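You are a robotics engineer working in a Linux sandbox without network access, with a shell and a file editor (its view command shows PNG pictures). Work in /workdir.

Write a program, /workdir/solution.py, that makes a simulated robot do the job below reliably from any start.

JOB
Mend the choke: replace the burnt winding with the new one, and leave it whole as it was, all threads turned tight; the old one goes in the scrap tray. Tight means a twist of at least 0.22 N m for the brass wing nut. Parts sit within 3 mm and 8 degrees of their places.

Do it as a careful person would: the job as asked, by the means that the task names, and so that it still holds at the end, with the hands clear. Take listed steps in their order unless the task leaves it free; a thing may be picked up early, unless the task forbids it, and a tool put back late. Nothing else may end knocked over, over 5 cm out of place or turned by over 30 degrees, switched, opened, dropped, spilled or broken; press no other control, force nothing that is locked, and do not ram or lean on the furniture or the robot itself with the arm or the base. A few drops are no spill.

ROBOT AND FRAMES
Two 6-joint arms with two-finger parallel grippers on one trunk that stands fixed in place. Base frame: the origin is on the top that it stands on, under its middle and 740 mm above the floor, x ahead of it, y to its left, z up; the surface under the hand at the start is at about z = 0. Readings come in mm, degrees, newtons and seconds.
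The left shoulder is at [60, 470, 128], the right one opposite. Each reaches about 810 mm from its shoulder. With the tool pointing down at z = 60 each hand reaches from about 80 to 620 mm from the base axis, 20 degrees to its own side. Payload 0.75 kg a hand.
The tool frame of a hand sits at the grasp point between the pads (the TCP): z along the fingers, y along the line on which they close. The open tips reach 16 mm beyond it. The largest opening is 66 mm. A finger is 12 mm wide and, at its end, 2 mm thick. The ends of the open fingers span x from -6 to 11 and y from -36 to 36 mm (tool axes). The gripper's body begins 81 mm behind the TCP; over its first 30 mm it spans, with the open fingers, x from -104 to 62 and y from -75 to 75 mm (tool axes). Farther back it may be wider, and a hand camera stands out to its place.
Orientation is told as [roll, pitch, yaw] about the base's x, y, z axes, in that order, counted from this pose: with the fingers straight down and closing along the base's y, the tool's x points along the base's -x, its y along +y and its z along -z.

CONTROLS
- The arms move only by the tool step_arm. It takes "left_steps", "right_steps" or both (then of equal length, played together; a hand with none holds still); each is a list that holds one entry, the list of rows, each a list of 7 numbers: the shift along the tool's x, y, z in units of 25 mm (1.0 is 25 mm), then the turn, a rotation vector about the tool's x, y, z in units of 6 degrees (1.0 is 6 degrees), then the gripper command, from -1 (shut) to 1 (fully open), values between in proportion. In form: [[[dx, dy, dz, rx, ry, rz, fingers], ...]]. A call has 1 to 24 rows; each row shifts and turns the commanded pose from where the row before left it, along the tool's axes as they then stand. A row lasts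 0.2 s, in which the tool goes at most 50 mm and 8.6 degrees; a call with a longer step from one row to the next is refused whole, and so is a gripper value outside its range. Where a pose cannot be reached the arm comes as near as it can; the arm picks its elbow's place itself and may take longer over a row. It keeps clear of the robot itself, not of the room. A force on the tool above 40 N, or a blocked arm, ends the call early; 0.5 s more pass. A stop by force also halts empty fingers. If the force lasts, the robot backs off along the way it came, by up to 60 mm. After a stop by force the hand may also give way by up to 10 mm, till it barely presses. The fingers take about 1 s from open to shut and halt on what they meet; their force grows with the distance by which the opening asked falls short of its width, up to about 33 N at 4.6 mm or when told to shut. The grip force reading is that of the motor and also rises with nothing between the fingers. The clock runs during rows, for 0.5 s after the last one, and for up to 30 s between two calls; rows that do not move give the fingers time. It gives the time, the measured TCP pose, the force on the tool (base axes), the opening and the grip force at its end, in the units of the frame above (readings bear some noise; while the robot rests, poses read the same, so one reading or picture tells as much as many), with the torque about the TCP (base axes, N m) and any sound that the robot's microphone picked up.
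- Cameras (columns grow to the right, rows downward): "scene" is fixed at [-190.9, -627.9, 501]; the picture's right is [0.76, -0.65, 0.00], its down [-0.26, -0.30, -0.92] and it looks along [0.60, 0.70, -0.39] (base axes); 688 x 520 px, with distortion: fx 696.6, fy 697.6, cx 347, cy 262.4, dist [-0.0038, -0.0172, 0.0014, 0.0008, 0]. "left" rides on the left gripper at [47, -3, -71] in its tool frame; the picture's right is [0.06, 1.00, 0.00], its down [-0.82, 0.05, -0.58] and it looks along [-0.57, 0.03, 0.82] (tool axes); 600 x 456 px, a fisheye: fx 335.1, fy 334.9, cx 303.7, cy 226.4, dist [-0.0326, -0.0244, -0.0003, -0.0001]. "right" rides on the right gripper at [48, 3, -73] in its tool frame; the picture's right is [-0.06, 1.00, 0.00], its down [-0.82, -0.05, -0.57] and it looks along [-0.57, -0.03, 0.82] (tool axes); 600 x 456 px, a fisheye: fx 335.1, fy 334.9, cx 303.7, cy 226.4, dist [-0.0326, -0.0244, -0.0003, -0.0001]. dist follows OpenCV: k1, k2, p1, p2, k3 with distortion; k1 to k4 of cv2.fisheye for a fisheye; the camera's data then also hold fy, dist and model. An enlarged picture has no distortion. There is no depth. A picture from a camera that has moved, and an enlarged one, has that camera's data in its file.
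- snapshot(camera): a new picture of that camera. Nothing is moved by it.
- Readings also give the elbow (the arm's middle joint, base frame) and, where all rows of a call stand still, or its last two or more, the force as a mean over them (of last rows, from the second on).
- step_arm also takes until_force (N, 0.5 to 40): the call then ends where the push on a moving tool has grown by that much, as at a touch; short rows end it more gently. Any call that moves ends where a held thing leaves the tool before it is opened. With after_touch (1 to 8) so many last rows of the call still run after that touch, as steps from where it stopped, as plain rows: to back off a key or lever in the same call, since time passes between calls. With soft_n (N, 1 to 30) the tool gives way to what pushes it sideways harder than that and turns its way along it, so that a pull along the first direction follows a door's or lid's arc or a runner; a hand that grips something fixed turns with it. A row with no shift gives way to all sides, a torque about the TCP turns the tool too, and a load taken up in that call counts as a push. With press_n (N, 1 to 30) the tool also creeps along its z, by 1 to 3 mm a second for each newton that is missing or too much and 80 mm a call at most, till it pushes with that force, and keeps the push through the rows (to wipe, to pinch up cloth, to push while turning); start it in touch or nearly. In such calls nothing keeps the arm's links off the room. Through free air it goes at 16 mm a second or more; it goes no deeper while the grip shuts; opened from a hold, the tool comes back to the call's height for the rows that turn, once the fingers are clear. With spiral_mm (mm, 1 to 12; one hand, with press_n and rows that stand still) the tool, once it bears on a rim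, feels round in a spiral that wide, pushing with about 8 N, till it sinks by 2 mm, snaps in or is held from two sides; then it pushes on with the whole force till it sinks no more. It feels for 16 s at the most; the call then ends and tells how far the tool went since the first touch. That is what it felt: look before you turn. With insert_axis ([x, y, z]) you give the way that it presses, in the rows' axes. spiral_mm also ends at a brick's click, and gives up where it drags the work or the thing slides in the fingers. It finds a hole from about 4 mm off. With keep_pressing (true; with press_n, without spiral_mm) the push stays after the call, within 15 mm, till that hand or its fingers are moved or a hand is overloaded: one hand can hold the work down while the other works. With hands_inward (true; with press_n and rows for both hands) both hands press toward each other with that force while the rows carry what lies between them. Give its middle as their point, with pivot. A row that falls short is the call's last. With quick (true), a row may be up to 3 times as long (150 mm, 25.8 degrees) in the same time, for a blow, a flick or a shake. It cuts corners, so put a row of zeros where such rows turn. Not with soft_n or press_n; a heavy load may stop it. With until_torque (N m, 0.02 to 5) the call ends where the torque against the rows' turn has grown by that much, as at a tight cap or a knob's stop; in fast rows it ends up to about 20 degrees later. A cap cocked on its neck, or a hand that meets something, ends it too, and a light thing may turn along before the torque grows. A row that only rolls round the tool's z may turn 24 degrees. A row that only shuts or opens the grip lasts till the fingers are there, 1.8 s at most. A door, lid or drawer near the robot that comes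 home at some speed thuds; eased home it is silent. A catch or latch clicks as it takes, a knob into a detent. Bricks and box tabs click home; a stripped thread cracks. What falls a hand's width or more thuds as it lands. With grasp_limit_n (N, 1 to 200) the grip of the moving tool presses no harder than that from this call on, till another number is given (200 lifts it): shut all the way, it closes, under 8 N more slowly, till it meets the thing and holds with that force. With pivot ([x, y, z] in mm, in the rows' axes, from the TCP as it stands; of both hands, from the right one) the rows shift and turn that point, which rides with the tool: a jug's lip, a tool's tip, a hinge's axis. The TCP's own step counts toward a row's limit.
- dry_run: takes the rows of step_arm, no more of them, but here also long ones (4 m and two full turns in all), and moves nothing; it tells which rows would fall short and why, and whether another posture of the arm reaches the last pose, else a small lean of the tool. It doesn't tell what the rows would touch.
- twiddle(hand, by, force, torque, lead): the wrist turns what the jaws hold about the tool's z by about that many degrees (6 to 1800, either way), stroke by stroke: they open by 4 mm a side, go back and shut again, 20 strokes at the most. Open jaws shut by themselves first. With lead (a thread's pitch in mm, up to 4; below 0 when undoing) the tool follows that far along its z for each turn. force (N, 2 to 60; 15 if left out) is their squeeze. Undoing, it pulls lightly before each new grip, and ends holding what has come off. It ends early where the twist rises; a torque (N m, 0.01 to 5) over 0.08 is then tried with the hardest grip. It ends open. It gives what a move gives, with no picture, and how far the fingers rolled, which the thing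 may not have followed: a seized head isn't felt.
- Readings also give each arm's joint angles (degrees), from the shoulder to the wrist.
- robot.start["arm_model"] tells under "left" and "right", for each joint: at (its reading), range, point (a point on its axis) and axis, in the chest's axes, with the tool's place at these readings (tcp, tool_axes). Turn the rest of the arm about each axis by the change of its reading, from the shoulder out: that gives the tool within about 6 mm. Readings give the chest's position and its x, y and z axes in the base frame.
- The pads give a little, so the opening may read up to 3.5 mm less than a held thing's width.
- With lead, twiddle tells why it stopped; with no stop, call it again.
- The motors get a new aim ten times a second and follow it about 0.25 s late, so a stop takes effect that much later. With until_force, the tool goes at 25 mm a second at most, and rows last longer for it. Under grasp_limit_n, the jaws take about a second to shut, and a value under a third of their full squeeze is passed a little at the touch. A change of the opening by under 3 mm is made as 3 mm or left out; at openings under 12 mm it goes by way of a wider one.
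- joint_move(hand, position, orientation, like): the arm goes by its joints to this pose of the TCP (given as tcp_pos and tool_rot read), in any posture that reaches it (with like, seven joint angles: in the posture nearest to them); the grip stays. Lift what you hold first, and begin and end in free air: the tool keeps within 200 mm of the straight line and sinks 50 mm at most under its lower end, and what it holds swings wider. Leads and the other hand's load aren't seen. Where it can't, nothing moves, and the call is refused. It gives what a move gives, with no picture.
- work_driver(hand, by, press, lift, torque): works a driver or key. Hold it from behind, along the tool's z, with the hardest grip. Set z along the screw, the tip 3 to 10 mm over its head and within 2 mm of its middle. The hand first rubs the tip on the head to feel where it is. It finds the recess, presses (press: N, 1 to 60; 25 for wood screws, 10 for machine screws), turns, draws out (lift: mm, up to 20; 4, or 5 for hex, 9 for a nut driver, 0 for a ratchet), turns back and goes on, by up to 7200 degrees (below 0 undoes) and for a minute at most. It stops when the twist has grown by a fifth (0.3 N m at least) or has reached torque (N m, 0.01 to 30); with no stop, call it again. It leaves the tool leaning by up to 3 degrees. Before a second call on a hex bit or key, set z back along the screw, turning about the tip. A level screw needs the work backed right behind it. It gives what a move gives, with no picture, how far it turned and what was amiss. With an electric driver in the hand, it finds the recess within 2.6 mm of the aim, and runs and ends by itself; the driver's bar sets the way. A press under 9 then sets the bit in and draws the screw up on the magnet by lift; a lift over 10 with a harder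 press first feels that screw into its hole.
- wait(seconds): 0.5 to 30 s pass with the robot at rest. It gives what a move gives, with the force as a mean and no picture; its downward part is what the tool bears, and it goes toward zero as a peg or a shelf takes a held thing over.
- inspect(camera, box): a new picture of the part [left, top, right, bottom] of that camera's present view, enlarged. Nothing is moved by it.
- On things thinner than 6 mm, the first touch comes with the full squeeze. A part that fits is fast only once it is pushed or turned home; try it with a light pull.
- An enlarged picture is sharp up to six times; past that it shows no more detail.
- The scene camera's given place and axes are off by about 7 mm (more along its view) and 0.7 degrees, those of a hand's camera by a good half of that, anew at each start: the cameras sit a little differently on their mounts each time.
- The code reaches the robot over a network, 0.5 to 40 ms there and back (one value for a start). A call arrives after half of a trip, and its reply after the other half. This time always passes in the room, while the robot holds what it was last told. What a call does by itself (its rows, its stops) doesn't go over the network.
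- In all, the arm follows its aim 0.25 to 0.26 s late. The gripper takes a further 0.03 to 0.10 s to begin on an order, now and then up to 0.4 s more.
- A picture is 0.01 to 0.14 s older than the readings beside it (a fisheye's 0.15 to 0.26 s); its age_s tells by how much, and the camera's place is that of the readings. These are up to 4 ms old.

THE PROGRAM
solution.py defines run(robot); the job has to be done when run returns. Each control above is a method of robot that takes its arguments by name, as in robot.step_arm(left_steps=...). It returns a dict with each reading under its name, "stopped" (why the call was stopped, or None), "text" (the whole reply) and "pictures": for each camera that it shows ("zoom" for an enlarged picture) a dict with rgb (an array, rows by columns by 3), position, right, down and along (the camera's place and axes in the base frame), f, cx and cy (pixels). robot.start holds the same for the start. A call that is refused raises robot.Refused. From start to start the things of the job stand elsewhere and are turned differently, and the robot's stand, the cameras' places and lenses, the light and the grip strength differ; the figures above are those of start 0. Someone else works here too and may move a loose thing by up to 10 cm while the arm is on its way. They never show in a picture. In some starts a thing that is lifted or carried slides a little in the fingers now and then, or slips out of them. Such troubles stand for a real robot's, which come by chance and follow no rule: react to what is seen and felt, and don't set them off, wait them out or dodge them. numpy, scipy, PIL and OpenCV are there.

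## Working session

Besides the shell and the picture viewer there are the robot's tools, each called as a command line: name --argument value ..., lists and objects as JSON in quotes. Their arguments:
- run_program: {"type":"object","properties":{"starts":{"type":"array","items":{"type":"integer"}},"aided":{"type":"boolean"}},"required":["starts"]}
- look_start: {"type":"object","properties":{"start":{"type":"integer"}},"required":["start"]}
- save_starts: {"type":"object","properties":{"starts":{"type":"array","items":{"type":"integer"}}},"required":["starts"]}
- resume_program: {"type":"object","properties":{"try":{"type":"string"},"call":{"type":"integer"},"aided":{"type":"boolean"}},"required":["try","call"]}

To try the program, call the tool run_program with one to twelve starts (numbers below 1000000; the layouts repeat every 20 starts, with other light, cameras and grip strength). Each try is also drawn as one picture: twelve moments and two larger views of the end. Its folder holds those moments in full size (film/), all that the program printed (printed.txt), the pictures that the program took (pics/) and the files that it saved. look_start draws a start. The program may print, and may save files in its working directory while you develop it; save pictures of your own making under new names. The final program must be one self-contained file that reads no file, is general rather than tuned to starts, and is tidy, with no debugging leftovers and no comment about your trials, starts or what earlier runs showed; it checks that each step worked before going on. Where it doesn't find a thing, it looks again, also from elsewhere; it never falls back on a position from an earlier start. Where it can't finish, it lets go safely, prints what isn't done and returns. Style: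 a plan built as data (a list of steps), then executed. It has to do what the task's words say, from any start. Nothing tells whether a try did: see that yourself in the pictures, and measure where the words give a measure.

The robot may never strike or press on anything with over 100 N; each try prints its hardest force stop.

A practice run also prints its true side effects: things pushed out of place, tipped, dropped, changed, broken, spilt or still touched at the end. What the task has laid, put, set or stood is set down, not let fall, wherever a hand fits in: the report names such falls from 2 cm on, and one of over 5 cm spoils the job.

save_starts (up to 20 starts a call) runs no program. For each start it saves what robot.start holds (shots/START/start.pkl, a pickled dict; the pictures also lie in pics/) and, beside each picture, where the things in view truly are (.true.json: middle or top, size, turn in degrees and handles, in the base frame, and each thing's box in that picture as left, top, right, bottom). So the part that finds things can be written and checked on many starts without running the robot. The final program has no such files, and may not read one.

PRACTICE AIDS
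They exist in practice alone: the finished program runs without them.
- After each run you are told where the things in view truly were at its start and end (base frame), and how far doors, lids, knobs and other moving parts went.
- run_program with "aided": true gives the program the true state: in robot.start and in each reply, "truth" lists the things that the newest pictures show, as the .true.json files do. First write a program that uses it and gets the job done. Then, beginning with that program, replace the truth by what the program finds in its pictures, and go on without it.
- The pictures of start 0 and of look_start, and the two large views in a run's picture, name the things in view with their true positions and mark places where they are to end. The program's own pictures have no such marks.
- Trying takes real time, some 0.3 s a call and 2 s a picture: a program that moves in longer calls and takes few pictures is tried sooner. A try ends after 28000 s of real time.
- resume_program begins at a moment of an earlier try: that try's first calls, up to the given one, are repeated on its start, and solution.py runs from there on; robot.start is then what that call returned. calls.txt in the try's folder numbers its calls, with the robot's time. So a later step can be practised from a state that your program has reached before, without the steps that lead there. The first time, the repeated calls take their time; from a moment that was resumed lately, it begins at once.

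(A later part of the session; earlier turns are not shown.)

```bash
cd /workdir; cat src/d_arm.py
```

```text
# ---------------------------------------------------------------- the arms

JOINTS = [0, 1, 3, 4, 5, 6]             # the third of the seven readings belongs to no joint
ROW = np.array([25, 25, 25, 6, 6, 6.0])
OPEN = 66.0
TIPS, WRIST = np.array([0, 0, 16.0]), np.array([0, 0, -200.0])
HUB = pose([300, 0, 100])               # the point about which small errors of pose are reckoned


class Chain:
    """An arm's kinematics as its motors tell them."""

    def __init__(self, model, chest):
        self.zero = np.array(model['at'])[JOINTS]
        self.points = np.array(model['point'])[JOINTS] + chest
        self.axes = np.array(model['axis'])[JOINTS]
        self.axes /= norm(self.axes, axis=1)[:, None]
        self.tool = rigid(pose(np.array(model['tcp']) + chest, np.array(model['tool_axes']).T))
        self.low, self.high = np.array(model['range'])[JOINTS].T + [[2], [-2]]
        self.low[1:3] = -21.0, 11.0     # keep the elbow bent, and off the wall behind it

    def forward(self, q):
        """The tool's pose and its Jacobian."""
        R, t, axes, points = np.eye(3), np.zeros(3), [], []
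        for step, axis, point in zip(turn(self.axes * (q - self.zero)[:, None]), self.axes, self.points):
            axes.append(R @ axis)
            points.append(R @ point + t)
            R, t = R @ step, t + R @ (point - step @ point)
        T = pose(t, R) @ self.tool
        return T, np.vstack([np.radians(np.cross(axes, T[:3, 3] - np.array(points)).T), np.array(axes).T])

    def forearm(self, q):
        """Points under the forearm."""
        waist, shoulder = turn(self.axes[:2] * (q - self.zero)[:2, None])
        elbow = waist @ (shoulder @ (self.points[2] - self.points[1]) + self.points[1] - self.points[0]) + self.points[0]
        return np.linspace(elbow, apply(self.forward(q)[0], WRIST), 20) - [0, 0, 35]

    def inverse(self, T, q):
        """The joint angles near q that put the tool at T, or None."""
        if norm(apply(T, WRIST) - self.points[1]) > 615:
            return None
        for _ in range(40):
            now, J = self.forward(q)
            step = np.linalg.solve(J, gap(T, now))
            q = q + step * min(1.0, 25 / (abs(step).max() + 1e-9))
            q[2] = max(q[2], 4.0)
            if abs(step).max() < 1e-3:
                q[5] = (q[5] + 180) % 360 - 180
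                return q if (q >= self.low).all() and (q <= self.high).all() else None
        return None


class Errors:
    """A Kalman filter on how both tools truly stand against the readings.  Its state: the shift of the
    robot against the choke, and for each arm its joints' offsets, its foot's shift and its tool's shift."""

    def __init__(self):
        arm = [1.2, 1.2, 1.0, 3.0, 2.5, 3.0] + [3, 3, 5, 1.2, 0.8, 0.4] + [0.3, 0.3, 0.3, 0.2, 0.2, 0.2]
        self.x, self.P = np.zeros(42), spread(15, 15, 1, 0.1, 0.1, 4, *arm, *arm)

    def terms(self, arm):
        joints, foot, tool = self.x[6 + 18 * arm:24 + 18 * arm].reshape(3, 6)
        return HUB @ twist(self.x[:6] + foot) @ inv(HUB), joints, twist(tool)

    def sensitivity(self, arm, T, J):
        H, S = np.zeros((6, 42)), lever(T[:3, 3] - HUB[:3, 3])
        H[:, :6] = S
        H[:, 6 + 18 * arm:24 + 18 * arm] = np.hstack([J, S, np.kron(np.eye(2), T[:3, :3])])
        return H

    def loosen(self, arm, T, mm, degrees):
        S, foot = lever(HUB[:3, 3] - T[:3, 3]), slice(12 + 18 * arm, 18 + 18 * arm)
        self.P[foot, foot] += S @ spread(mm, mm, 1.5 * mm, degrees, degrees, degrees) @ S.T

    def update(self, H, miss, noise):
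        gain = self.P @ H.T @ np.linalg.inv(H @ self.P @ H.T + noise)
        self.x, self.P = self.x + gain @ miss, self.P - gain @ H @ self.P


class Hand:
    """One arm.  Each joint stands still until its command leads it by more than a friction band, and it
    sags: so a move leads the joints by that band and ends with the command back in the band's middle."""

    BAND = np.array([0.12, 1.0, 0.37, 0.14, 0.17, 0.13])
    SAG = np.array([0, 0.23, 0.04, 0, 0, 0])            # degrees for each mm that a degree lifts the tool
    SAG_PER_KG = np.array([0, 0.25, 0.1, 0.1, 0.1, 0])
    SAG_DOUBT = np.array([0.3, 1, 0.8, 0.4, 0.6, 0.3])

    def __init__(self, robot, name, errors):
        self.robot, self.name, self.errors = robot, name, errors
        self.index, self.side = (0, 1) if name == 'left' else (1, -1)
        self.chain = Chain(robot.start['arm_model'][name], np.array(robot.start['chest position']))
        self.band, self.bias = self.BAND, np.array([0, 0.65, 0, 0, 0, 0])
        self.unsure = spread(0.5, 0.5, 0.5, 0.1, 0.1, 0.1, *(0.2 * self.SAG_DOUBT), *(0.1 * self.BAND + 0.02))
        self.load, self.grip, self.part, self.resting = 0.0, 1.0, None, False
        self.mount, self.seen_from = None, None
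        self.read(robot.start)
        self.command = self.chain.forward(self.q - [0, 0.75, 0, 0, 0, 0])[0]

    def read(self, reply):
        name = self.name
        self.told = pose(reply[name + '_tcp_pos'],
                         Rotation.from_euler('xyz', reply[name + '_tool_rot'], degrees=True).as_matrix() @ DOWN)
        q = np.array(reply[name + '_joint angles'])[JOINTS]
        T, J = self.chain.forward(q)
        w = np.array([10, 10, 10, 20, 20, 20.0])
        self.q = q + np.linalg.lstsq(np.vstack([J * w[:, None], 25 * np.eye(6)]),
                                     np.r_[w * gap(self.told, T), np.zeros(6)], rcond=None)[0]
        self.opening = reply[name + '_gripper_width']
        self.torque = np.array(reply[name + '_wrist_torque'])
        self.reply = reply

    def tool(self, q=None):
        """Where the tool truly is."""
        foot, joints, tool = self.errors.terms(self.index)
        return foot @ self.chain.forward((self.q if q is None else q) + joints)[0] @ tool

    def solve(self, T, near=None):
        """The readings at which the tool truly is at T, or None."""
        foot, joints, tool = self.errors.terms(self.index)
        q = self.chain.inverse(inv(foot) @ T @ inv(tool), (self.q if near is None else near) + joints)
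        if q is None or (q - joints < self.chain.low).any() or (q - joints > self.chain.high).any():
            return None
        return q - joints

    def posture(self, T):
        q = self.solve(T)
        if q is None:
            raise Again(f'the {self.name} hand cannot reach its place')
        return q

    def slack(self, q):
        """By how much the command has to differ from q for the joints to rest there without strain."""
        stretch = min(1.2, 1 / math.sin(math.radians(min(q[2], 90))) - 1) * np.array([0, 0, 0.6, 0, -0.35, 0])
        return self.bias + stretch + (self.SAG + self.load * self.SAG_PER_KG) * self.chain.forward(q)[1][2]

    def send(self, rows, **options):
        """Plays the rows; tells why they were stopped, or None."""
        for i in range(0, len(rows), 24):
            part = [[float(v) for v in row] for row in rows[i:i + 24]]
            self.read(self.robot.step_arm(**{self.name + '_steps': [part]}, **options))
            if self.reply['stopped']:
                S = lever(HUB[:3, 3] - self.told[:3, 3])
                self.command = self.told
                self.unsure[:6, :6] += S @ spread(1.5, 1.5, 2.5, 0.4, 0.4, 1.2) @ S.T
                return self.reply['stopped']
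            for row in part:
                self.command = self.command @ twist(row[:6] * ROW)
        return None

    def rows(self, commands):
        """The rows that take the command through these joint angles, gently to the first of them."""
        rows, last = [], self.command
        for q in commands:
            goal = self.chain.forward(q)[0]
            step = inv(last) @ goal
            count = math.ceil(max(norm(step[:3, 3]) / (48 if rows else 14), norm(rotation_vector(step[:3, :3])) / 8.4, 0.1))
            for left in range(count, 0, -1):
                step = inv(last) @ goal
                d = np.r_[step[:3, 3], rotation_vector(step[:3, :3])] / left
                rows.append([*(d / ROW), self.grip])
                last = last @ twist(d)
        return rows

    def line(self, start, goal, speed):
        """Joint angles along the straight line between two postures, with a gentle start and end."""
        A, B = self.chain.forward(start)[0], self.chain.forward(goal)[0]
        effort = max(norm(gap(A, B)[:3]) / speed, abs(goal - start)[[0, 3, 4, 5]].max() / 6.5)
        pace = np.r_[0.3, 0.7, np.ones(math.ceil(effort - 2)), 0.6, 0.3, 0.1] if effort > 2 else np.ones(math.ceil(effort * 1.5 + 1e-9))
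        path = []
        for f in np.cumsum(pace)[:-1] / pace.sum():
            q = start + f * (goal - start)
            R = self.chain.forward(q)[0][:3, :3]
            axis = A[:3, 2] + f * (B[:3, 2] - A[:3, 2])
            R = turn(np.degrees(np.cross(R[:, 2], axis / norm(axis)))) @ R
            exact = self.chain.inverse(pose(A[:3, 3] + f * (B[:3, 3] - A[:3, 3]), R), q)
            path.append(q if exact is None else exact)
        return path + [goal]

    def drive(self, goals, speed=25.0, free=True):
        """Goes straight from posture to posture.  In free air it learns the bands from where it stops."""
        start, path = self.q, [self.q]
        for goal in goals:
            path += self.line(path[-1], goal, speed)
        goal, way, commands = path[-1], np.zeros(6), []
        for before, q in zip(path, path[1:]):
            way = np.where(abs(q - before) > 0.004, np.sign(q - before), way)
            way[abs(np.array(path) - start).max(0) < 0.035] = 0
            commands.append(q + self.slack(q) + way * self.band)
        stopped = self.send(self.rows(commands + [commands[-1]] * 2 + [goal + self.slack(goal)]))
        if stopped:
            raise Again(f'the {self.name} hand was stopped')
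        if free and way.any():
            self.learn(start, goal, way)

    def learn(self, start, goal, way):
        """Shares a move's miss out between the command's offset, the joints' sag and their bands."""
        (T, J), moved = self.chain.forward(goal), way != 0
        K, travel = np.linalg.inv(J), norm(gap(T, self.chain.forward(start)[0])[:3])
        short = goal - self.q
        short += 0.5 * way * np.minimum(abs(short), 0.2 * self.band + 0.03) * ((self.q - start) * way < 0.02)
        self.unsure[6:, 6:] += spread(*(self.SAG_DOUBT * min(0.2, 0.03 + 0.002 * travel)), *(0.015 * self.BAND))
        H = np.hstack([-K @ lever(T[:3, 3] - HUB[:3, 3]), np.eye(6), np.diag(way)])[moved]
        noise = K @ spread(0.35, 0.35, 0.35, 0.06, 0.06, 0.06) @ K.T + np.eye(6) * min(0.25, 0.05 + 0.003 * travel) ** 2
        gain = self.unsure @ H.T @ np.linalg.inv(H @ self.unsure @ H.T + noise[moved][:, moved])
        offset, bias, band = (gain @ short[moved].clip(-2.5, 2.5)).reshape(3, 6)
        self.command = HUB @ twist(offset) @ inv(HUB) @ self.command
        self.bias, self.band = self.bias + bias, (self.band + band).clip(0.6 * self.BAND, 1.5 * self.BAND)
        self.unsure -= gain @ H @ self.unsure

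    def settle(self, T, tolerance=0.4, speed=12.0, free=True, tries=6):
        """Goes to T in a straight line and corrects till the readings agree; tells whether they do."""
        goal, learnt, misses = self.posture(T), (self.bias, self.band), []
        height = 2.5 * tolerance + (1.0 if goal[2] < 45 else 0.0)
        for attempt in range(tries + 1):
            miss = gap(self.tool(), T)
            if norm(miss[:2]) < tolerance and abs(miss[2]) < height and norm(miss[3:]) < 0.2 + 0.5 * tolerance:
                return True
            misses.append(miss[:3])
            if free and attempt > 3 and norm(miss[:3]) > 1.8 and norm(np.ptp(misses[-4:], axis=0)) < 0.6:
                self.bias, self.band = learnt
                raise Again(f'the {self.name} hand is held up')
            if attempt < tries:
                self.drive([goal], speed, free)
        return False

    def fingers(self, opening):
        grip = min(1.0, opening / OPEN * 2 - 1)
        if grip != self.grip or abs(self.opening - opening) > 2:
            self.grip = grip
            self.send([[0] * 6 + [grip]] * 2)

    def relax(self):
        """Takes the strain off the joints where they stand."""
        self.send(self.rows([self.q + self.slack(self.q)] * 2))

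    def roll(self, by, opening, pace=22.5, **options):
        """Sets the fingers, then turns the last joint alone."""
        self.grip = opening / OPEN * 2 - 1
        count = math.ceil(abs(by) / pace + 1e-9)
        still = [0] * 6 + [self.grip]
        return self.send([still] + [[0, 0, 0, 0, 0, by / count / 6, self.grip]] * count + [still] * 2, **options)

    def look(self):
        view = View(self.robot.snapshot(camera=self.name)['pictures'][self.name])
        if self.mount is None:
            self.mount = inv(self.told) @ view.told
        return Sight(view, self.tool() @ self.mount)

    def zoom(self, sight, point, size):
        """Adds an enlarged picture of what lies within size / 2 of the point."""
        wide = sight.views[0]
        side = int(np.clip(size / norm(point - sight.camera[:3, 3]) * wide.f[0], 100, 330))
        corner = np.clip(sight.pixels(wide, point) - side / 2, 0, wide.size - side).astype(int).tolist()
        reply = self.robot.inspect(camera=self.name, box=corner + [corner[0] + side, corner[1] + side])
        sight.views.append(View(reply['pictures']['zoom']))

    def blind(self):
        return gripper_shape(round(self.opening)), self.tool(), 1.2

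    def find_mount(self):
        """Finds how the camera truly sits, from the outline of the open fingers; tells whether it did."""
        sight, tool = self.look(), self.tool()
        self.zoom(sight, tool[:3, 3], 80)
        outline = gripper_shape(self.opening)
        bare = Shape([prism(rectangle(1, 1), 900, 901, 0)], [outline.edges])
        fit = sight.fit(bare, tool, pose(sight.camera[:3, 3]), spread(4, 4, 4, 0.3, 0.3, 0.3), searches=3)
        note('mount', fit.score, fit.offset)
        if fit.score > 0.7:
            self.mount = inv(fit.T) @ sight.camera
        return fit.score > 0.7
```

```bash
cd /workdir; cat src/e_plan.py
```

```text
# ---------------------------------------------------------------- parts and ways

def grips(height, yaws, offset=2.5):
    """Poses of the tool in a part's frame, with the finger tips so high above its underside."""
    return [pose([0, 0, height + 16], turn([0, 0, yaw]) @ DOWN) @ pose([-offset, 0, 0]) for yaw in yaws]


WING_GRIPS, HUB_GRIPS = grips(3.5, (90, 270), 0), grips(2.5, (0, 180), 0)     # only the second bears much twist
LEANS = [0, 12, -12, 24, -24, 34, -34, 44, -44]                               # about the line between the fingers
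ROUND_NUT = 49.4        # the opening at which the fingers can turn round a nut


class Part:
    """A loose thing: where it belongs on the choke, how high its underside must be to be free of it, its
    usual grips, and the axes across which the fingers can take it."""

    def __init__(self, name, shape, seat=None, free_z=0.0, usual=(), spans=(), kg=0.0):
        self.name, self.shape, self.seat, self.free_z = name, shape, seat, free_z
        self.grips, self.spans, self.kg = usual, np.array(spans), kg
        self.T, self.lost, self.hand, self.held = None, True, None, None
        self.undone = 0.0

    def where(self):
        return self.hand.tool() @ self.held if self.hand else self.T

    def aloft(self, T=None):
        """Whether it is up on the choke, not down on the table."""
        return self.shape.bottom(self.T if T is None else T) > 15

    def width(self, grip):
        return np.ptp(self.shape.points @ self.spans[abs(self.spans @ grip[:3, 1]).argmax()])

    def opening(self, grip):
        return min(OPEN, self.width(grip) + 16)

    def turned(self, T, angles):
        return T @ pose(self.shape.middle, turn(angles)) @ pose(-self.shape.middle)

    def twins(self, T):
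        """The pose, and the one that looks much the same."""
        return [T] + [self.turned(T, angles) for shape, angles in ((YOKE, [90, 0, 0]), (NEW_WINDING, [0, 0, 90]),
                                                                   (BURNT_WINDING, [0, 0, 90])) if self.shape is shape]

    def odd_grips(self, ground, leans=LEANS):
        """More grips on the part as it lies: leaning, shallow, off its middle or across other faces."""
        bite, found = self.shape.middle[2] - apply(self.grips[0], TIPS)[2], []
        shifts, backs = (0, 22, -22) if self.shape.radius > 50 else (0,), (0, 9) if self.shape is YOKE else (0,)
        for y in np.vstack([self.spans, -self.spans]) @ self.T[:3, :3].T:
            if abs(y[2]) > 0.65:
                continue
            z = -upward(y)
            for lean, shift, back in product(leans, shifts, backs):
                pad = apply(self.T, self.shape.middle + [shift, 0, 0]) + z * (bite - back - 4)
                tool = pose(pad, np.c_[np.cross(y, z), y, z] @ turn([0, lean, 0])) @ pose([-3, 0, -12])
                P = hand_points(self.opening(inv(self.T) @ tool))
                rise = max(0.0, ground.lack(apply(tool, P[P[:, 2] > 15]), 0) + 1.5)
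                grip = inv(self.T) @ pose(-z * rise) @ tool
                if rise < 3.6 and apply(inv(grip), self.shape.points)[:, 2].min() > -50:
                    found.append(grip)
        return found

    def touches(self):
        """Poses of the tool with its shut finger tips on top of the part as it lies, the likeliest to serve first."""
        frame = flat(pose(apply(self.T, self.shape.middle), self.T[:3, :3]))
        P, found = apply(inv(frame) @ self.T, self.shape.points), []
        for along, lean, across in product((0, 0.9, -0.9), LEANS, (0, 0.6, -0.6)):
            point = P.max(0) * [along, across, 0]
            point[2] = P[np.argsort(norm((P - point)[:, :2], axis=1))[:15], 2].max()
            found += [frame @ pose(point, turn([0, 0, yaw]) @ DOWN @ turn([0, lean, 0])) @ pose([-3, 0, -16])
                      for yaw in (90, -90, 0, 180)]
        return found

    def landings(self, spot, grip):
        """How the part may be let go at a spot: upright, or if the hand would then lean too far, so little
        short of it that it falls upright by itself."""
        tool, points = spot @ grip, self.shape.points
        lean, axis = 180 - tilt_of(tool), np.cross(tool[:3, 2], [0, 0, -1])
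        if lean < 48:
            return [spot]
        most = math.degrees(math.atan2(points[points[:, 2] < 0.1, 1].max(), self.shape.middle[2])) - 10
        poses = [pose(spot[:3, 3], turn(axis / norm(axis) * slant) @ spot[:3, :3])
                 for slant in (0.6 * most, 0.8 * most, most) if lean - slant < 58]
        return [raised(T, -self.shape.bottom(T)) for T in poses]


def upward(y):
    """The steepest way up between two fingers that close along y."""
    up = np.array([0, 0, 1]) - y * y[2]
    return up / norm(up)


def make_parts():
    across, middle, (x, y, z) = grips(32, (0, 180)), pose([0, 0, WINDING_Z]), np.eye(3)
    round_about = [turn([0, 0, yaw])[0] for yaw in range(0, 180, 15)]
    parts = [Part('tray', TRAY),
             Part('new winding', NEW_WINDING, middle, LEG_TOP, across, (x, y, z), 0.2),
             Part('burnt winding', BURNT_WINDING, middle, LEG_TOP, across, (x, y, z), 0.2),
             Part('yoke', YOKE, pose([0, 0, LEG_TOP]), PIN_TOP, grips(7, (0, 180)), (y, z), 0.5),
             Part('bar', BAR, pose([0, 0, BAR_Z]), STUD_TOP, grips(2, (0, 180)), (y, z), 0.25)]
    for side, at in (('left', -STUD_X), ('right', STUD_X)):
        parts += [Part(side + ' bush', BUSH, pose([at, 0, BUSH_Z]), STUD_TOP, grips(2.5, (0, 90, 180, 270)), round_about + [z]),
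                  Part(side + ' nut', NUT, pose([at, 0, NUT_Z]), STUD_TOP, WING_GRIPS, (x, y))]
    return {part.name: part for part in parts}


class Ground:
    """The heights of what stands on the table, but for what is thinner than so many cells."""

    CELL, CORNER, SIZE = 2.0, np.array([-100, -600]), np.array([500, 600])

    def __init__(self, things, thinnest=1):
        top = np.zeros(self.SIZE[::-1], np.float32)
        solids = [apply(T, solid.corners) for shape, T in things for solid in shape.solids]
        for P in sorted(solids, key=lambda P: P[:, 2].max()):
            cv2.fillConvexPoly(top, cv2.convexHull(self.cells(P)), float(P[:, 2].max()))
        self.maps = {0: cv2.morphologyEx(top, cv2.MORPH_OPEN, np.ones((thinnest, thinnest)))}

    def cells(self, P):
        return ((P[..., :2] - self.CORNER) / self.CELL).round().clip(0, self.SIZE - 1).astype(np.int32)

    def height(self, P, margin):
        if margin not in self.maps:
            disc = cv2.getStructuringElement(cv2.MORPH_ELLIPSE, (2 * int(margin / self.CELL) + 1,) * 2)
            self.maps[margin] = cv2.dilate(self.maps[0], disc)
        cells = self.cells(P)
        return self.maps[margin][cells[..., 1], cells[..., 0]]

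    def lack(self, P, margin):
        """By how much the points would have to rise to be clear of all within the margin."""
        return (self.height(P, margin) - P[..., 2]).max(-1)

    def admits(self, tool, opening, margin):
        """Whether the gripper has room there, its body with that margin."""
        P = hand_points(opening)
        tips = P[:, 2] > -25
        return self.lack(apply(tool, P[tips]), 2) < 1.5 and self.lack(apply(tool, P[~tips]), margin) < -6


def hand_points(opening):
    return np.vstack([gripper_shape(round(opening)).points, HOUSING.points])


def route(hand, start, goal, ground, body, floor=0.0):
    """Postures that lead from start to goal in an arch over what stands between, or None."""
    postures = [start] + hand.line(start, goal, 15)
    poses = [hand.tool(q) for q in postures]
    lifts = [max(0.0, ground.lack(apply(T, body), 14) + 11, ground.lack(hand.chain.forearm(q), 40) + 11, floor + 16 - T[2, 3])
             for q, T in zip(postures, poses)]
    run = np.cumsum([0] + [norm(gap(A, B) * [1, 1, 0, 1, 1, 1]) + 1e-3 for A, B in zip(poses, poses[1:])])
    height = np.array([T[2, 3] for T in poses]) + lifts
    corners = [0]
    while corners[-1] < len(poses) - 1:
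        i = corners[-1]
        slope = (height[i + 1:] - height[i]) / (run[i + 1:] - run[i])
        corners.append(i + 1 + np.flatnonzero((slope.max() - slope) * (run[i + 1:] - run[i]) < 3)[-1])
    way = [hand.solve(raised(poses[i], lifts[i]), goal) for i in corners if lifts[i] > 3 or 0 < i < corners[-1]]
    if any(q is None for q in way):
        return route(hand, start, goal, ground, body) if floor else None
    return way + [goal]
```

```bash
cd /workdir; sed -n 1,360p src/f_job.py
```

```text
# ---------------------------------------------------------------- knowing where things are

UPRIGHT = [pose(yaw=yaw) for yaw in range(-180, 0, 15)]
TABLE = list(table_grid((220, 330, 440, 550), (-330, -165, 0, 165, 330)))


class Bench:
    """The two hands and what they know of the table.  The choke anchors all places."""

    def __init__(self, robot):
        self.errors = Errors()
        self.hands = [Hand(robot, name, self.errors) for name in ('left', 'right')]
        self.parts = make_parts()
        self.choke = None

    def things(self, *but):
        things = [(p.shape, p.where()) for p in self.parts.values() if not p.lost and p not in but]
        return things if self.choke is None or CORE in but else things + [(CORE, self.choke)]

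    def seated(self, part):
        """Whether the part is on its leg, its pins or its studs."""
        if part.lost or part.seat is None:
            return False
        miss = inv(self.choke @ part.seat) @ part.where()
        return norm(miss[:2, 3]) < 6 and tilt_of(miss) < 7 and -5 < miss[2, 3] < part.free_z - part.seat[2, 3]

    def blinds(self, hand, *but):
        return [hand.blind()] + [(shape, T, 0.0) for shape, T in self.things(*but)]

    def doubt(self, hand):
        """How the hand's pose depends on the filter's state, and how unsure it is."""
        H = self.errors.sensitivity(hand.index, hand.tool(), hand.chain.forward(hand.q)[1])
        return H, H @ self.errors.P @ H.T + spread(0.5, 0.5, 0.5, 0.2, 0.2, 0.3)

    def correct(self, hand, sight, seen, noise):
        """Takes in that the choke was seen at this pose."""
        T = hand.tool()
        self.errors.update(self.doubt(hand)[0], gap(self.choke @ inv(seen) @ T, T), noise)
        sight.camera = hand.tool() @ hand.mount

    def locate(self, hand, sight, searches=1):
        """Corrects the hand's place by the choke in its pictures; tells whether the choke was seen."""
        T = hand.tool()
        moved = 0 if hand.seen_from is None else norm(gap(T, hand.seen_from) * [1, 1, 1, 2, 2, 2])
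        self.errors.loosen(hand.index, T, 0.3 + min(1.0, moved / 150), 0.06 + min(0.2, moved / 800))
        hand.seen_from = T
        fit = sight.fit(CORE, self.choke, pose(T[:3, 3]), self.doubt(hand)[1], self.blinds(hand, CORE), searches)
        note('  locate', fit.score, fit.amount, fit.offset)
        if fit.score < 0.52 + max(0, 40 - fit.amount) / 100 or fit.amount < 15:
            return False
        noise = np.linalg.inv(fit.information + np.eye(6) * 1e-4) + spread(0.1, 0.1, 0.1, 0.08, 0.08, 0.08)
        self.correct(hand, sight, fit.T, noise)
        return True

    def find_choke(self, hand, sight):
        """Seeks the choke in the whole picture: it may be new to us, or have been moved."""
        first = self.choke is None
        if first:
            aboard = {p: p.seat for p in self.parts.values() if p.seat is not None and p.shape is not NEW_WINDING}
        else:
            aboard = {p: inv(self.choke) @ p.T for p in self.parts.values() if self.seated(p) and not p.hand}
        whole = Shape(CORE.solids + [Solid(apply(T, solid.corners), solid.weight, solid.tone)
                                     for p, T in aboard.items() for solid in p.shape.solids])
        seen = sight.find(whole, UPRIGHT, self.blinds(hand, CORE, *aboard), 10, 3)
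        if seen is None:
            return False
        if seen[:3, 0] @ ([0, -1, 0] if first else self.choke[:3, 0]) < 0:
            seen = seen @ pose(yaw=180)
        miss = None if first else gap(self.choke @ inv(seen) @ hand.tool(), hand.tool())
        if first or miss @ np.linalg.solve(self.doubt(hand)[1] + spread(1, 1, 2, 0.5, 0.5, 0.5), miss) > 25:
            self.choke = flat(seen)
            self.errors.P[:6, :6] += spread(1.5, 1.5, 0, 0, 0, 0.5)
            for part, T in aboard.items():
                part.T, part.lost = self.choke @ T, False
            note('choke at', self.choke[:3, 3], yaw_of(self.choke))
        self.correct(hand, sight, seen, spread(2, 2, 2, 0.6, 0.6, 0.6))
        return self.locate(hand, sight, 2)

    def find_new(self, hand, sight):
        """Seeks the things not yet seen on the table, and makes sure of them in enlarged pictures."""
        for part in self.parts.values():
            blinds = self.blinds(hand, part)
            T = sight.find(part.shape, UPRIGHT, blinds) if part.T is None else None
            if T is not None:
                close = Sight(sight.views[0], sight.camera)
                hand.zoom(close, apply(T, part.shape.middle), 25 + 2 * part.shape.radius)
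                fits = [close.fit(part.shape, T, T, spread(2, 2, 2, 0.7, 0.7, 5), blinds) for T in part.twins(T)]
                fit = max(fits, key=lambda f: f.score)
                note('  found', part.name, np.array([f.score for f in fits]), fit.amount, sight=close, job=self, hand=hand, part=part, fit=fit)
                if fit.score > 0.6 and fit.amount > 8:
                    part.T, part.lost = fit.T, False

    def measure(self, hand, sight, part):
        T, seated = part.where(), self.seated(part)
        if not part.hand and not seated and (part.aloft() or tilt_of(T) > 4 or tilt_of(hand.tool()) < 174):
            pivot, doubt = pose(apply(T, part.shape.middle)), spread(3, 3, 3, 2, 2, 3)
        elif part.shape is BUSH:
            shift, tilt = (2, 3) if part.hand else (1, 0.6) if seated else (3, 0.6)
            pivot, doubt = T, spread(shift, shift, 1.2, tilt, tilt, 0.01)
        elif part.hand:
            pivot, doubt = hand.tool() @ pose([0, 0, 10]), spread(1.5, 0.6, 1.5, 1.2, 4, 1.2)
        elif seated and part.shape is NUT:
            T = pose([*(self.choke @ part.seat)[:2, 3], T[2, 3]], yaw=yaw_of(T))
            pivot, doubt = T, spread(0.2, 0.2, 1.2, 0.3, 0.3, 9)
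        elif seated:
            pivot, doubt = T, spread(0.8, 0.8, 1.2, 0.7, 0.7, 1)
        else:
            pivot, doubt = T, spread(3, 3, 1.5, 0.6, 0.6, 5)
        blinds = self.blinds(hand, part)
        fit = sight.fit(part.shape, T, pivot, doubt, blinds, 2)
        if fit.score < 0.6:
            wide = sight.fit(part.shape, T, pivot, doubt * 9, blinds, 4)
            fit = wide if wide.score > fit.score + 0.1 else fit
        note('  see', part.name, fit.score, fit.amount, fit.offset, sight=sight, job=self, hand=hand, part=part, fit=fit)
        if fit.score < 0.42 or fit.amount < 8:
            part.lost = not part.hand
            raise Again(f'the {part.name} is not seen at its place')
        part.T = fit.T
        if part.hand:
            part.held = inv(hand.tool()) @ fit.T

    def observe(self, hand, part, close=True, at_choke=False):
        """Looks at the choke and at a part, and corrects what is known of the hand and the part."""
        if hand.part and not self.holds(hand):
            raise Again(f'the {part.name} has slipped out')
        sight = hand.look()
        if close:
            point = apply(part.where(), part.shape.middle)
            if part.shape.radius > 50:
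                point = point - hand.tool()[:3, 0] * (part.shape.radius - 25)
            hand.zoom(sight, point, min(100, 40 + 2 * part.shape.radius))
        if not self.locate(hand, sight) and (at_choke or part.aloft() and not part.hand) and not self.locate(hand, sight, 4):
            raise Again('the choke is not seen at its place')
        self.measure(hand, sight, part)
        return sight

    def holds(self, hand):
        """Whether the fingers are still shut on their part; if not, it is lost."""
        part = hand.part
        width = part.width(inv(part.held))
        if hand.opening < min(width - 6, 0.6 * width):
            self.let_go(part)
            part.lost = True
        return not part.lost

    def let_go(self, part):
        hand = part.hand
        hand.load = 0.0
        hand.relax()
        part.T, part.hand, hand.part = part.where(), None, None
        hand.fingers(part.opening(inv(part.held)))

    # ---- going about

    def way(self, hand, start, goal, ground, part, held):
        """Postures that carry a part from start to goal, or None.  Between the table and the choke's middle
        it goes square to the choke's side, and rises or sinks beside it."""
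        body = np.vstack([hand_points(part.width(inv(held))), apply(held, part.shape.points)])
        stops = [start, goal]
        for order in (1, -1):
            tool = hand.tool(stops[::order][0])
            here, there = [inv(self.choke) @ hand.tool(q) @ held for q in (start, goal)[::order]]
            if norm(here[:2, 3]) < 40 and norm(there[:2, 3]) > 70 and there[2, 3] < 60:
                side = np.sign(there[1, 3])
                high = pose(self.choke[:3, 1] * side * (80 - (side * apply(here, part.shape.points)[:, 1]).min())) @ tool
                low = raised(high, max(ground.lack(apply(high, body), 14) + 11, 35 - part.shape.bottom(here)))
                beside = [hand.solve(T) for T in (high, low)[::order]]
                if all(q is not None and q[2] > 20 + 40 * part.kg for q in beside):
                    stops[1:1] = beside
        legs = [route(hand, a, b, ground, body) for a, b in zip(stops, stops[1:])]
        return None if None in legs else sum(legs, [])

    def travel(self, hand, tool):
        """Takes the hand, with what it holds, over everything to that pose."""
        for other in self.hands:
            if other is not hand:
                self.rest(other)
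        hand.resting = False
        self.fly(hand, tool)

    def fly(self, hand, tool):
        part, goal, ground = hand.part, hand.posture(tool), Ground(self.things(hand.part))
        if part:
            way = self.way(hand, hand.q, goal, ground, part, part.held)
        else:
            way = route(hand, hand.q, goal, ground, hand_points(hand.opening), 55)
        if way is None:
            raise Again(f'the {hand.name} hand finds no way')
        hand.drive(way, 18 if part else 28)

    def rest(self, hand):
        if not hand.resting:
            self.fly(hand, pose([340, 360 * hand.side, 230], DOWN))
            hand.resting = True

    def lookout(self, hand, point, swing, back, z):
        """The pose, or the nearest one within easy reach, from which the hand looks at a point from so
        far back; with no swing it looks away from its shoulder."""
        shoulder = hand.chain.points[1][:2]
        out = point[:2] - shoulder
        yaw = math.degrees(math.atan2(out[1], out[0])) + swing * hand.side
        out = out - back * turn([0, 0, yaw])[:2, 0]
        return pose([*(shoulder + out * np.clip(norm(out), 285, 500) / norm(out)), z], turn([0, 0, yaw]) @ DOWN)

    def scan(self, hand, tool):
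        """Takes a picture from this pose, and corrects the hand's place by the choke if it shows."""
        self.travel(hand, tool)
        if not hand.part:
            hand.fingers(OPEN)
        sight = hand.look()
        sight.shows_choke = self.choke is not None and self.locate(hand, sight, 3) or self.find_choke(hand, sight)
        return sight

    def sweep(self, points):
        """Looks at each point, from three sides in turn; yields the hand and its sight."""
        for point, swing in zip(points, cycle((0, 50, -40))):
            hands = [h for h in self.hands if h.part] or self.hands
            hand = min(hands, key=lambda h: norm(h.chain.points[1] - point))
            tool = self.lookout(hand, point, swing, 20, 225)
            if hand.solve(tool) is not None:
                yield hand, self.scan(hand, tool)

    def rummage(self, part, points, last):
        """Likely poses of a lost part, by pictures of these points."""
        evidence = [Evidence(sight, self.blinds(hand)) for hand, sight in self.sweep(points)]
        ground = Ground(self.things(*[hand.part for hand in self.hands]), 5)
        return Rummage(evidence, part.shape, ground).poses(last) if evidence else [last]

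    def examine(self, part, lead):
        """Seeks a lost part round about a pose, then looks closely at the likeliest; tells whether it is there."""
        guesses, looks = self.rummage(part, [apply(lead, part.shape.middle)] * 3, lead), []
        point = apply(guesses[0], part.shape.middle)
        for hand, sight in self.sweep([point] * 3):
            hand.zoom(sight, point, 30 + 2 * part.shape.radius)
            looks.append((sight, self.blinds(hand)))
        if part.seat is not None and norm(gap(guesses[0], self.choke)[:2]) < STUD_X + 30:
            guesses.append(self.choke @ part.seat)
        best = max((polish(looks, part.shape, T) for T in guesses), key=lambda found: found[0])
        score, T = max((polish(looks, part.shape, T) for T in part.twins(best[1])), key=lambda found: found[0])
        note('  examined', part.name, best[0], score, sight=sight, job=self, hand=hand, part=part, fit=Fit(T, None), looks=looks)
        if score > 0.55:
            T = part.turned(T, [180 * (T[2, 2] < 0 and part.shape is not NUT), 0, 0])
            part.T, part.lost = raised(T, max(0, -1 - part.shape.bottom(T))), False
        return not part.lost

    def look_round(self):
        """Makes sure of the choke's place, then finds whatever is lost."""
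        near = HUB[:3, 3] if self.choke is None else self.choke[:3, 3]
        points = [near] * 3 + sorted(TABLE, key=lambda p: norm(p - near))
        if not any(sight.shows_choke for _, sight in self.sweep(points)):
            raise Failed('the choke is not to be seen')
        for part in self.parts.values():
            if part.T is None:
                for hand, sight in self.sweep(points):
                    self.find_new(hand, sight)
                    if not part.lost:
                        break
            elif part.lost and not self.examine(part, part.T):
                any(self.examine(part, lead) for lead in self.rummage(part, TABLE, part.T))
            if part.lost:
                raise Failed(f'the {part.name} is not to be seen')


# ---------------------------------------------------------------- the job

TIGHT = 0.5         # N m as the wrist reads it: the 0.22 asked for, the joint's friction and a margin
PLAY = 22.0         # so far the fingers slide round a tight nut's hub till they meet its wings
LAG = 10.0          # so far a dragged part stays behind the hand's command


class Job(Bench):
    def over(self, part, T, height=14):
        """The part's pose just clear above T.  On the choke it is levelled, lest it jam on a stud."""
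        if not part.aloft(T):
            return raised(T, height)
        low, least = min(apply(T, part.shape.points), key=lambda p: p[2]), 8
        if tilt_of(T) < 25:
            least += 2 * (T[2, 3] - low[2])
            T = pose(low, turn(np.degrees(np.cross(T[:3, 2], [0, 0, 1])))) @ pose(-low) @ T
        return raised(T, max(least, part.free_z + 5 - low[2]))

    def hover(self, part, T, grip):
        """The tool's pose with its tips just above the part."""
        tool = T @ grip
        up = upward(tool[:3, 1])
        return pose(up * (((apply(T, part.shape.points) - apply(tool, TIPS)) @ up).max() + 11)) @ tool

    def reach(self, hand, tools, ground):
        """The hand's postures at these poses; None if it lacks reach or its forearm room."""
        found = []
        for tool in tools:
            found.append(hand.solve(tool))
            if found[-1] is None or ground.lack(hand.chain.forearm(found[-1]), 40) > -8:
                return None
        return np.array(found)

    def postures(self, hand, grip, part, T, ground, height=14):
        """The hand's postures at the part, above it and with it lifted; None if it lacks reach or room."""
        if not ground.admits(T @ grip, part.opening(grip), 8):
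            return None
        return self.reach(hand, (T @ grip, self.hover(part, T, grip), self.over(part, T, height) @ grip), ground)

    def takes(self, part, T, grips, ground):
        """The ways to take the part at T, as (hand, grip, postures), the easiest first."""
        def awkward(hand, grip, Q):
            return (norm(apply(grip, TIPS) - apply(part.grips[0], TIPS)) - tilt_of(T @ grip) + abs(Q[:, 5]).max() / 8
                    + 1.5 * max(0, 50 - Q[:, 2].min()) - 20 * ground.admits(T @ grip, part.opening(grip), 16))
        found = [(hand, grip, self.postures(hand, grip, part, T, ground)) for hand, grip in product(self.hands, grips)]
        return sorted((take for take in found if take[2] is not None), key=lambda take: awkward(*take))

    def choose(self, part, takes, T, ground):
        """Of these takes, the hand and grip that best bring the part to T, or None."""
        options, on_table = [], part.shape.bottom(T) < 1
        for hand, grip, there in takes:
            here = self.postures(hand, grip, part, T, ground, 48)
            if here is None or on_table and (here[0, 2] < 48 or not ground.admits(T @ grip, part.opening(grip), 22)):
                continue
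            if self.way(hand, there[-1], here[-1], ground, part, inv(grip)) is not None:
                Q = np.vstack([there, here])
                options.append((abs(Q[0, 5] - Q[-1, 5]) + abs(Q[:, 5]).max() + 4 * max(0, 45 - Q[:, 2].min()), hand, grip))
        return min(options, key=lambda o: o[0])[1:] if options else None

    def spots(self, part, ground, hands):
        """Free places on the table for a part within the reach of these hands, the nearest first."""
        places, near, found = table_grid(np.arange(190, 521, 15), np.arange(-330, 331, 15)), part.where(), []
        reaches = [norm((places - hand.chain.points[1])[:, :2], axis=1) for hand in hands]
        reach, cramped = np.max(reaches, 0), np.min(reaches, 0) < 270
        along, across = apply(inv(self.choke), places)[:, :2].T
        shunned = across > -70 if part.shape.radius > 30 else (abs(along) < 120) & (abs(across) < 135)
        for yaw in (0, 180, 90, -90):
            R = turn([0, 0, yaw_of(near) + yaw])
            P = places[:, None] + part.shape.points[::3] @ R.T
            free = (ground.height(P, 44).max(1) == 0) & (P[..., 0].min(1) > 150) & (reach < 545)
            between_arms = (abs(P[..., 1]).min(1) < 70) & (places[:, 0] < 300) & (len(hands) == 1)
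            cost = norm(places - near[:3, 3], axis=1) + abs(yaw) / 3 + 3 * np.maximum(0, reach - 490)
            cost += 1000 * between_arms + 80 * shunned + 150 * cramped
            found += [(c, pose(p, R)) for c, p in zip(cost[free], places[free])]
        return [T for _, T in sorted(found, key=lambda f: f[0])]

    def plan_move(self, part, goals):
        """A hand, a grip and where to take the part: to the first goal that can be reached, or else to a
        free place on the table from which it can go on.  None if there is no such move."""
        ground = Ground(self.things(part))
        takes = [(part.hand, inv(part.held), part.hand.q[None])] if part.hand else self.takes(part, part.T, part.grips, ground)
        for T in goals:
            choice = self.choose(part, takes, T, ground)
            if choice:
                return (*choice, T)
        ends = [take[:2] for T in goals for take in self.takes(part, T, part.grips, ground)]
        if not part.hand:
            takes += self.takes(part, part.T, part.odd_grips(ground), ground)
        for hand in dict.fromkeys(take[0] for take in takes):
            onward = [end for end in ends if end[0] is hand] or ends or [(hand, grip) for grip in part.grips]
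            spots = self.spots(part, ground, {hand, onward[0][0]})
            spots = list(islice((T for T in spots if any(self.postures(*end, part, T, ground) is not None for end in onward)), 80))
            for take, spot in product((take for take in takes if take[0] is hand), spots):
                for T in part.landings(spot, take[1]):
                    if self.choose(part, [take], T, ground):
                        return (*take[:2], T)
        return None
```

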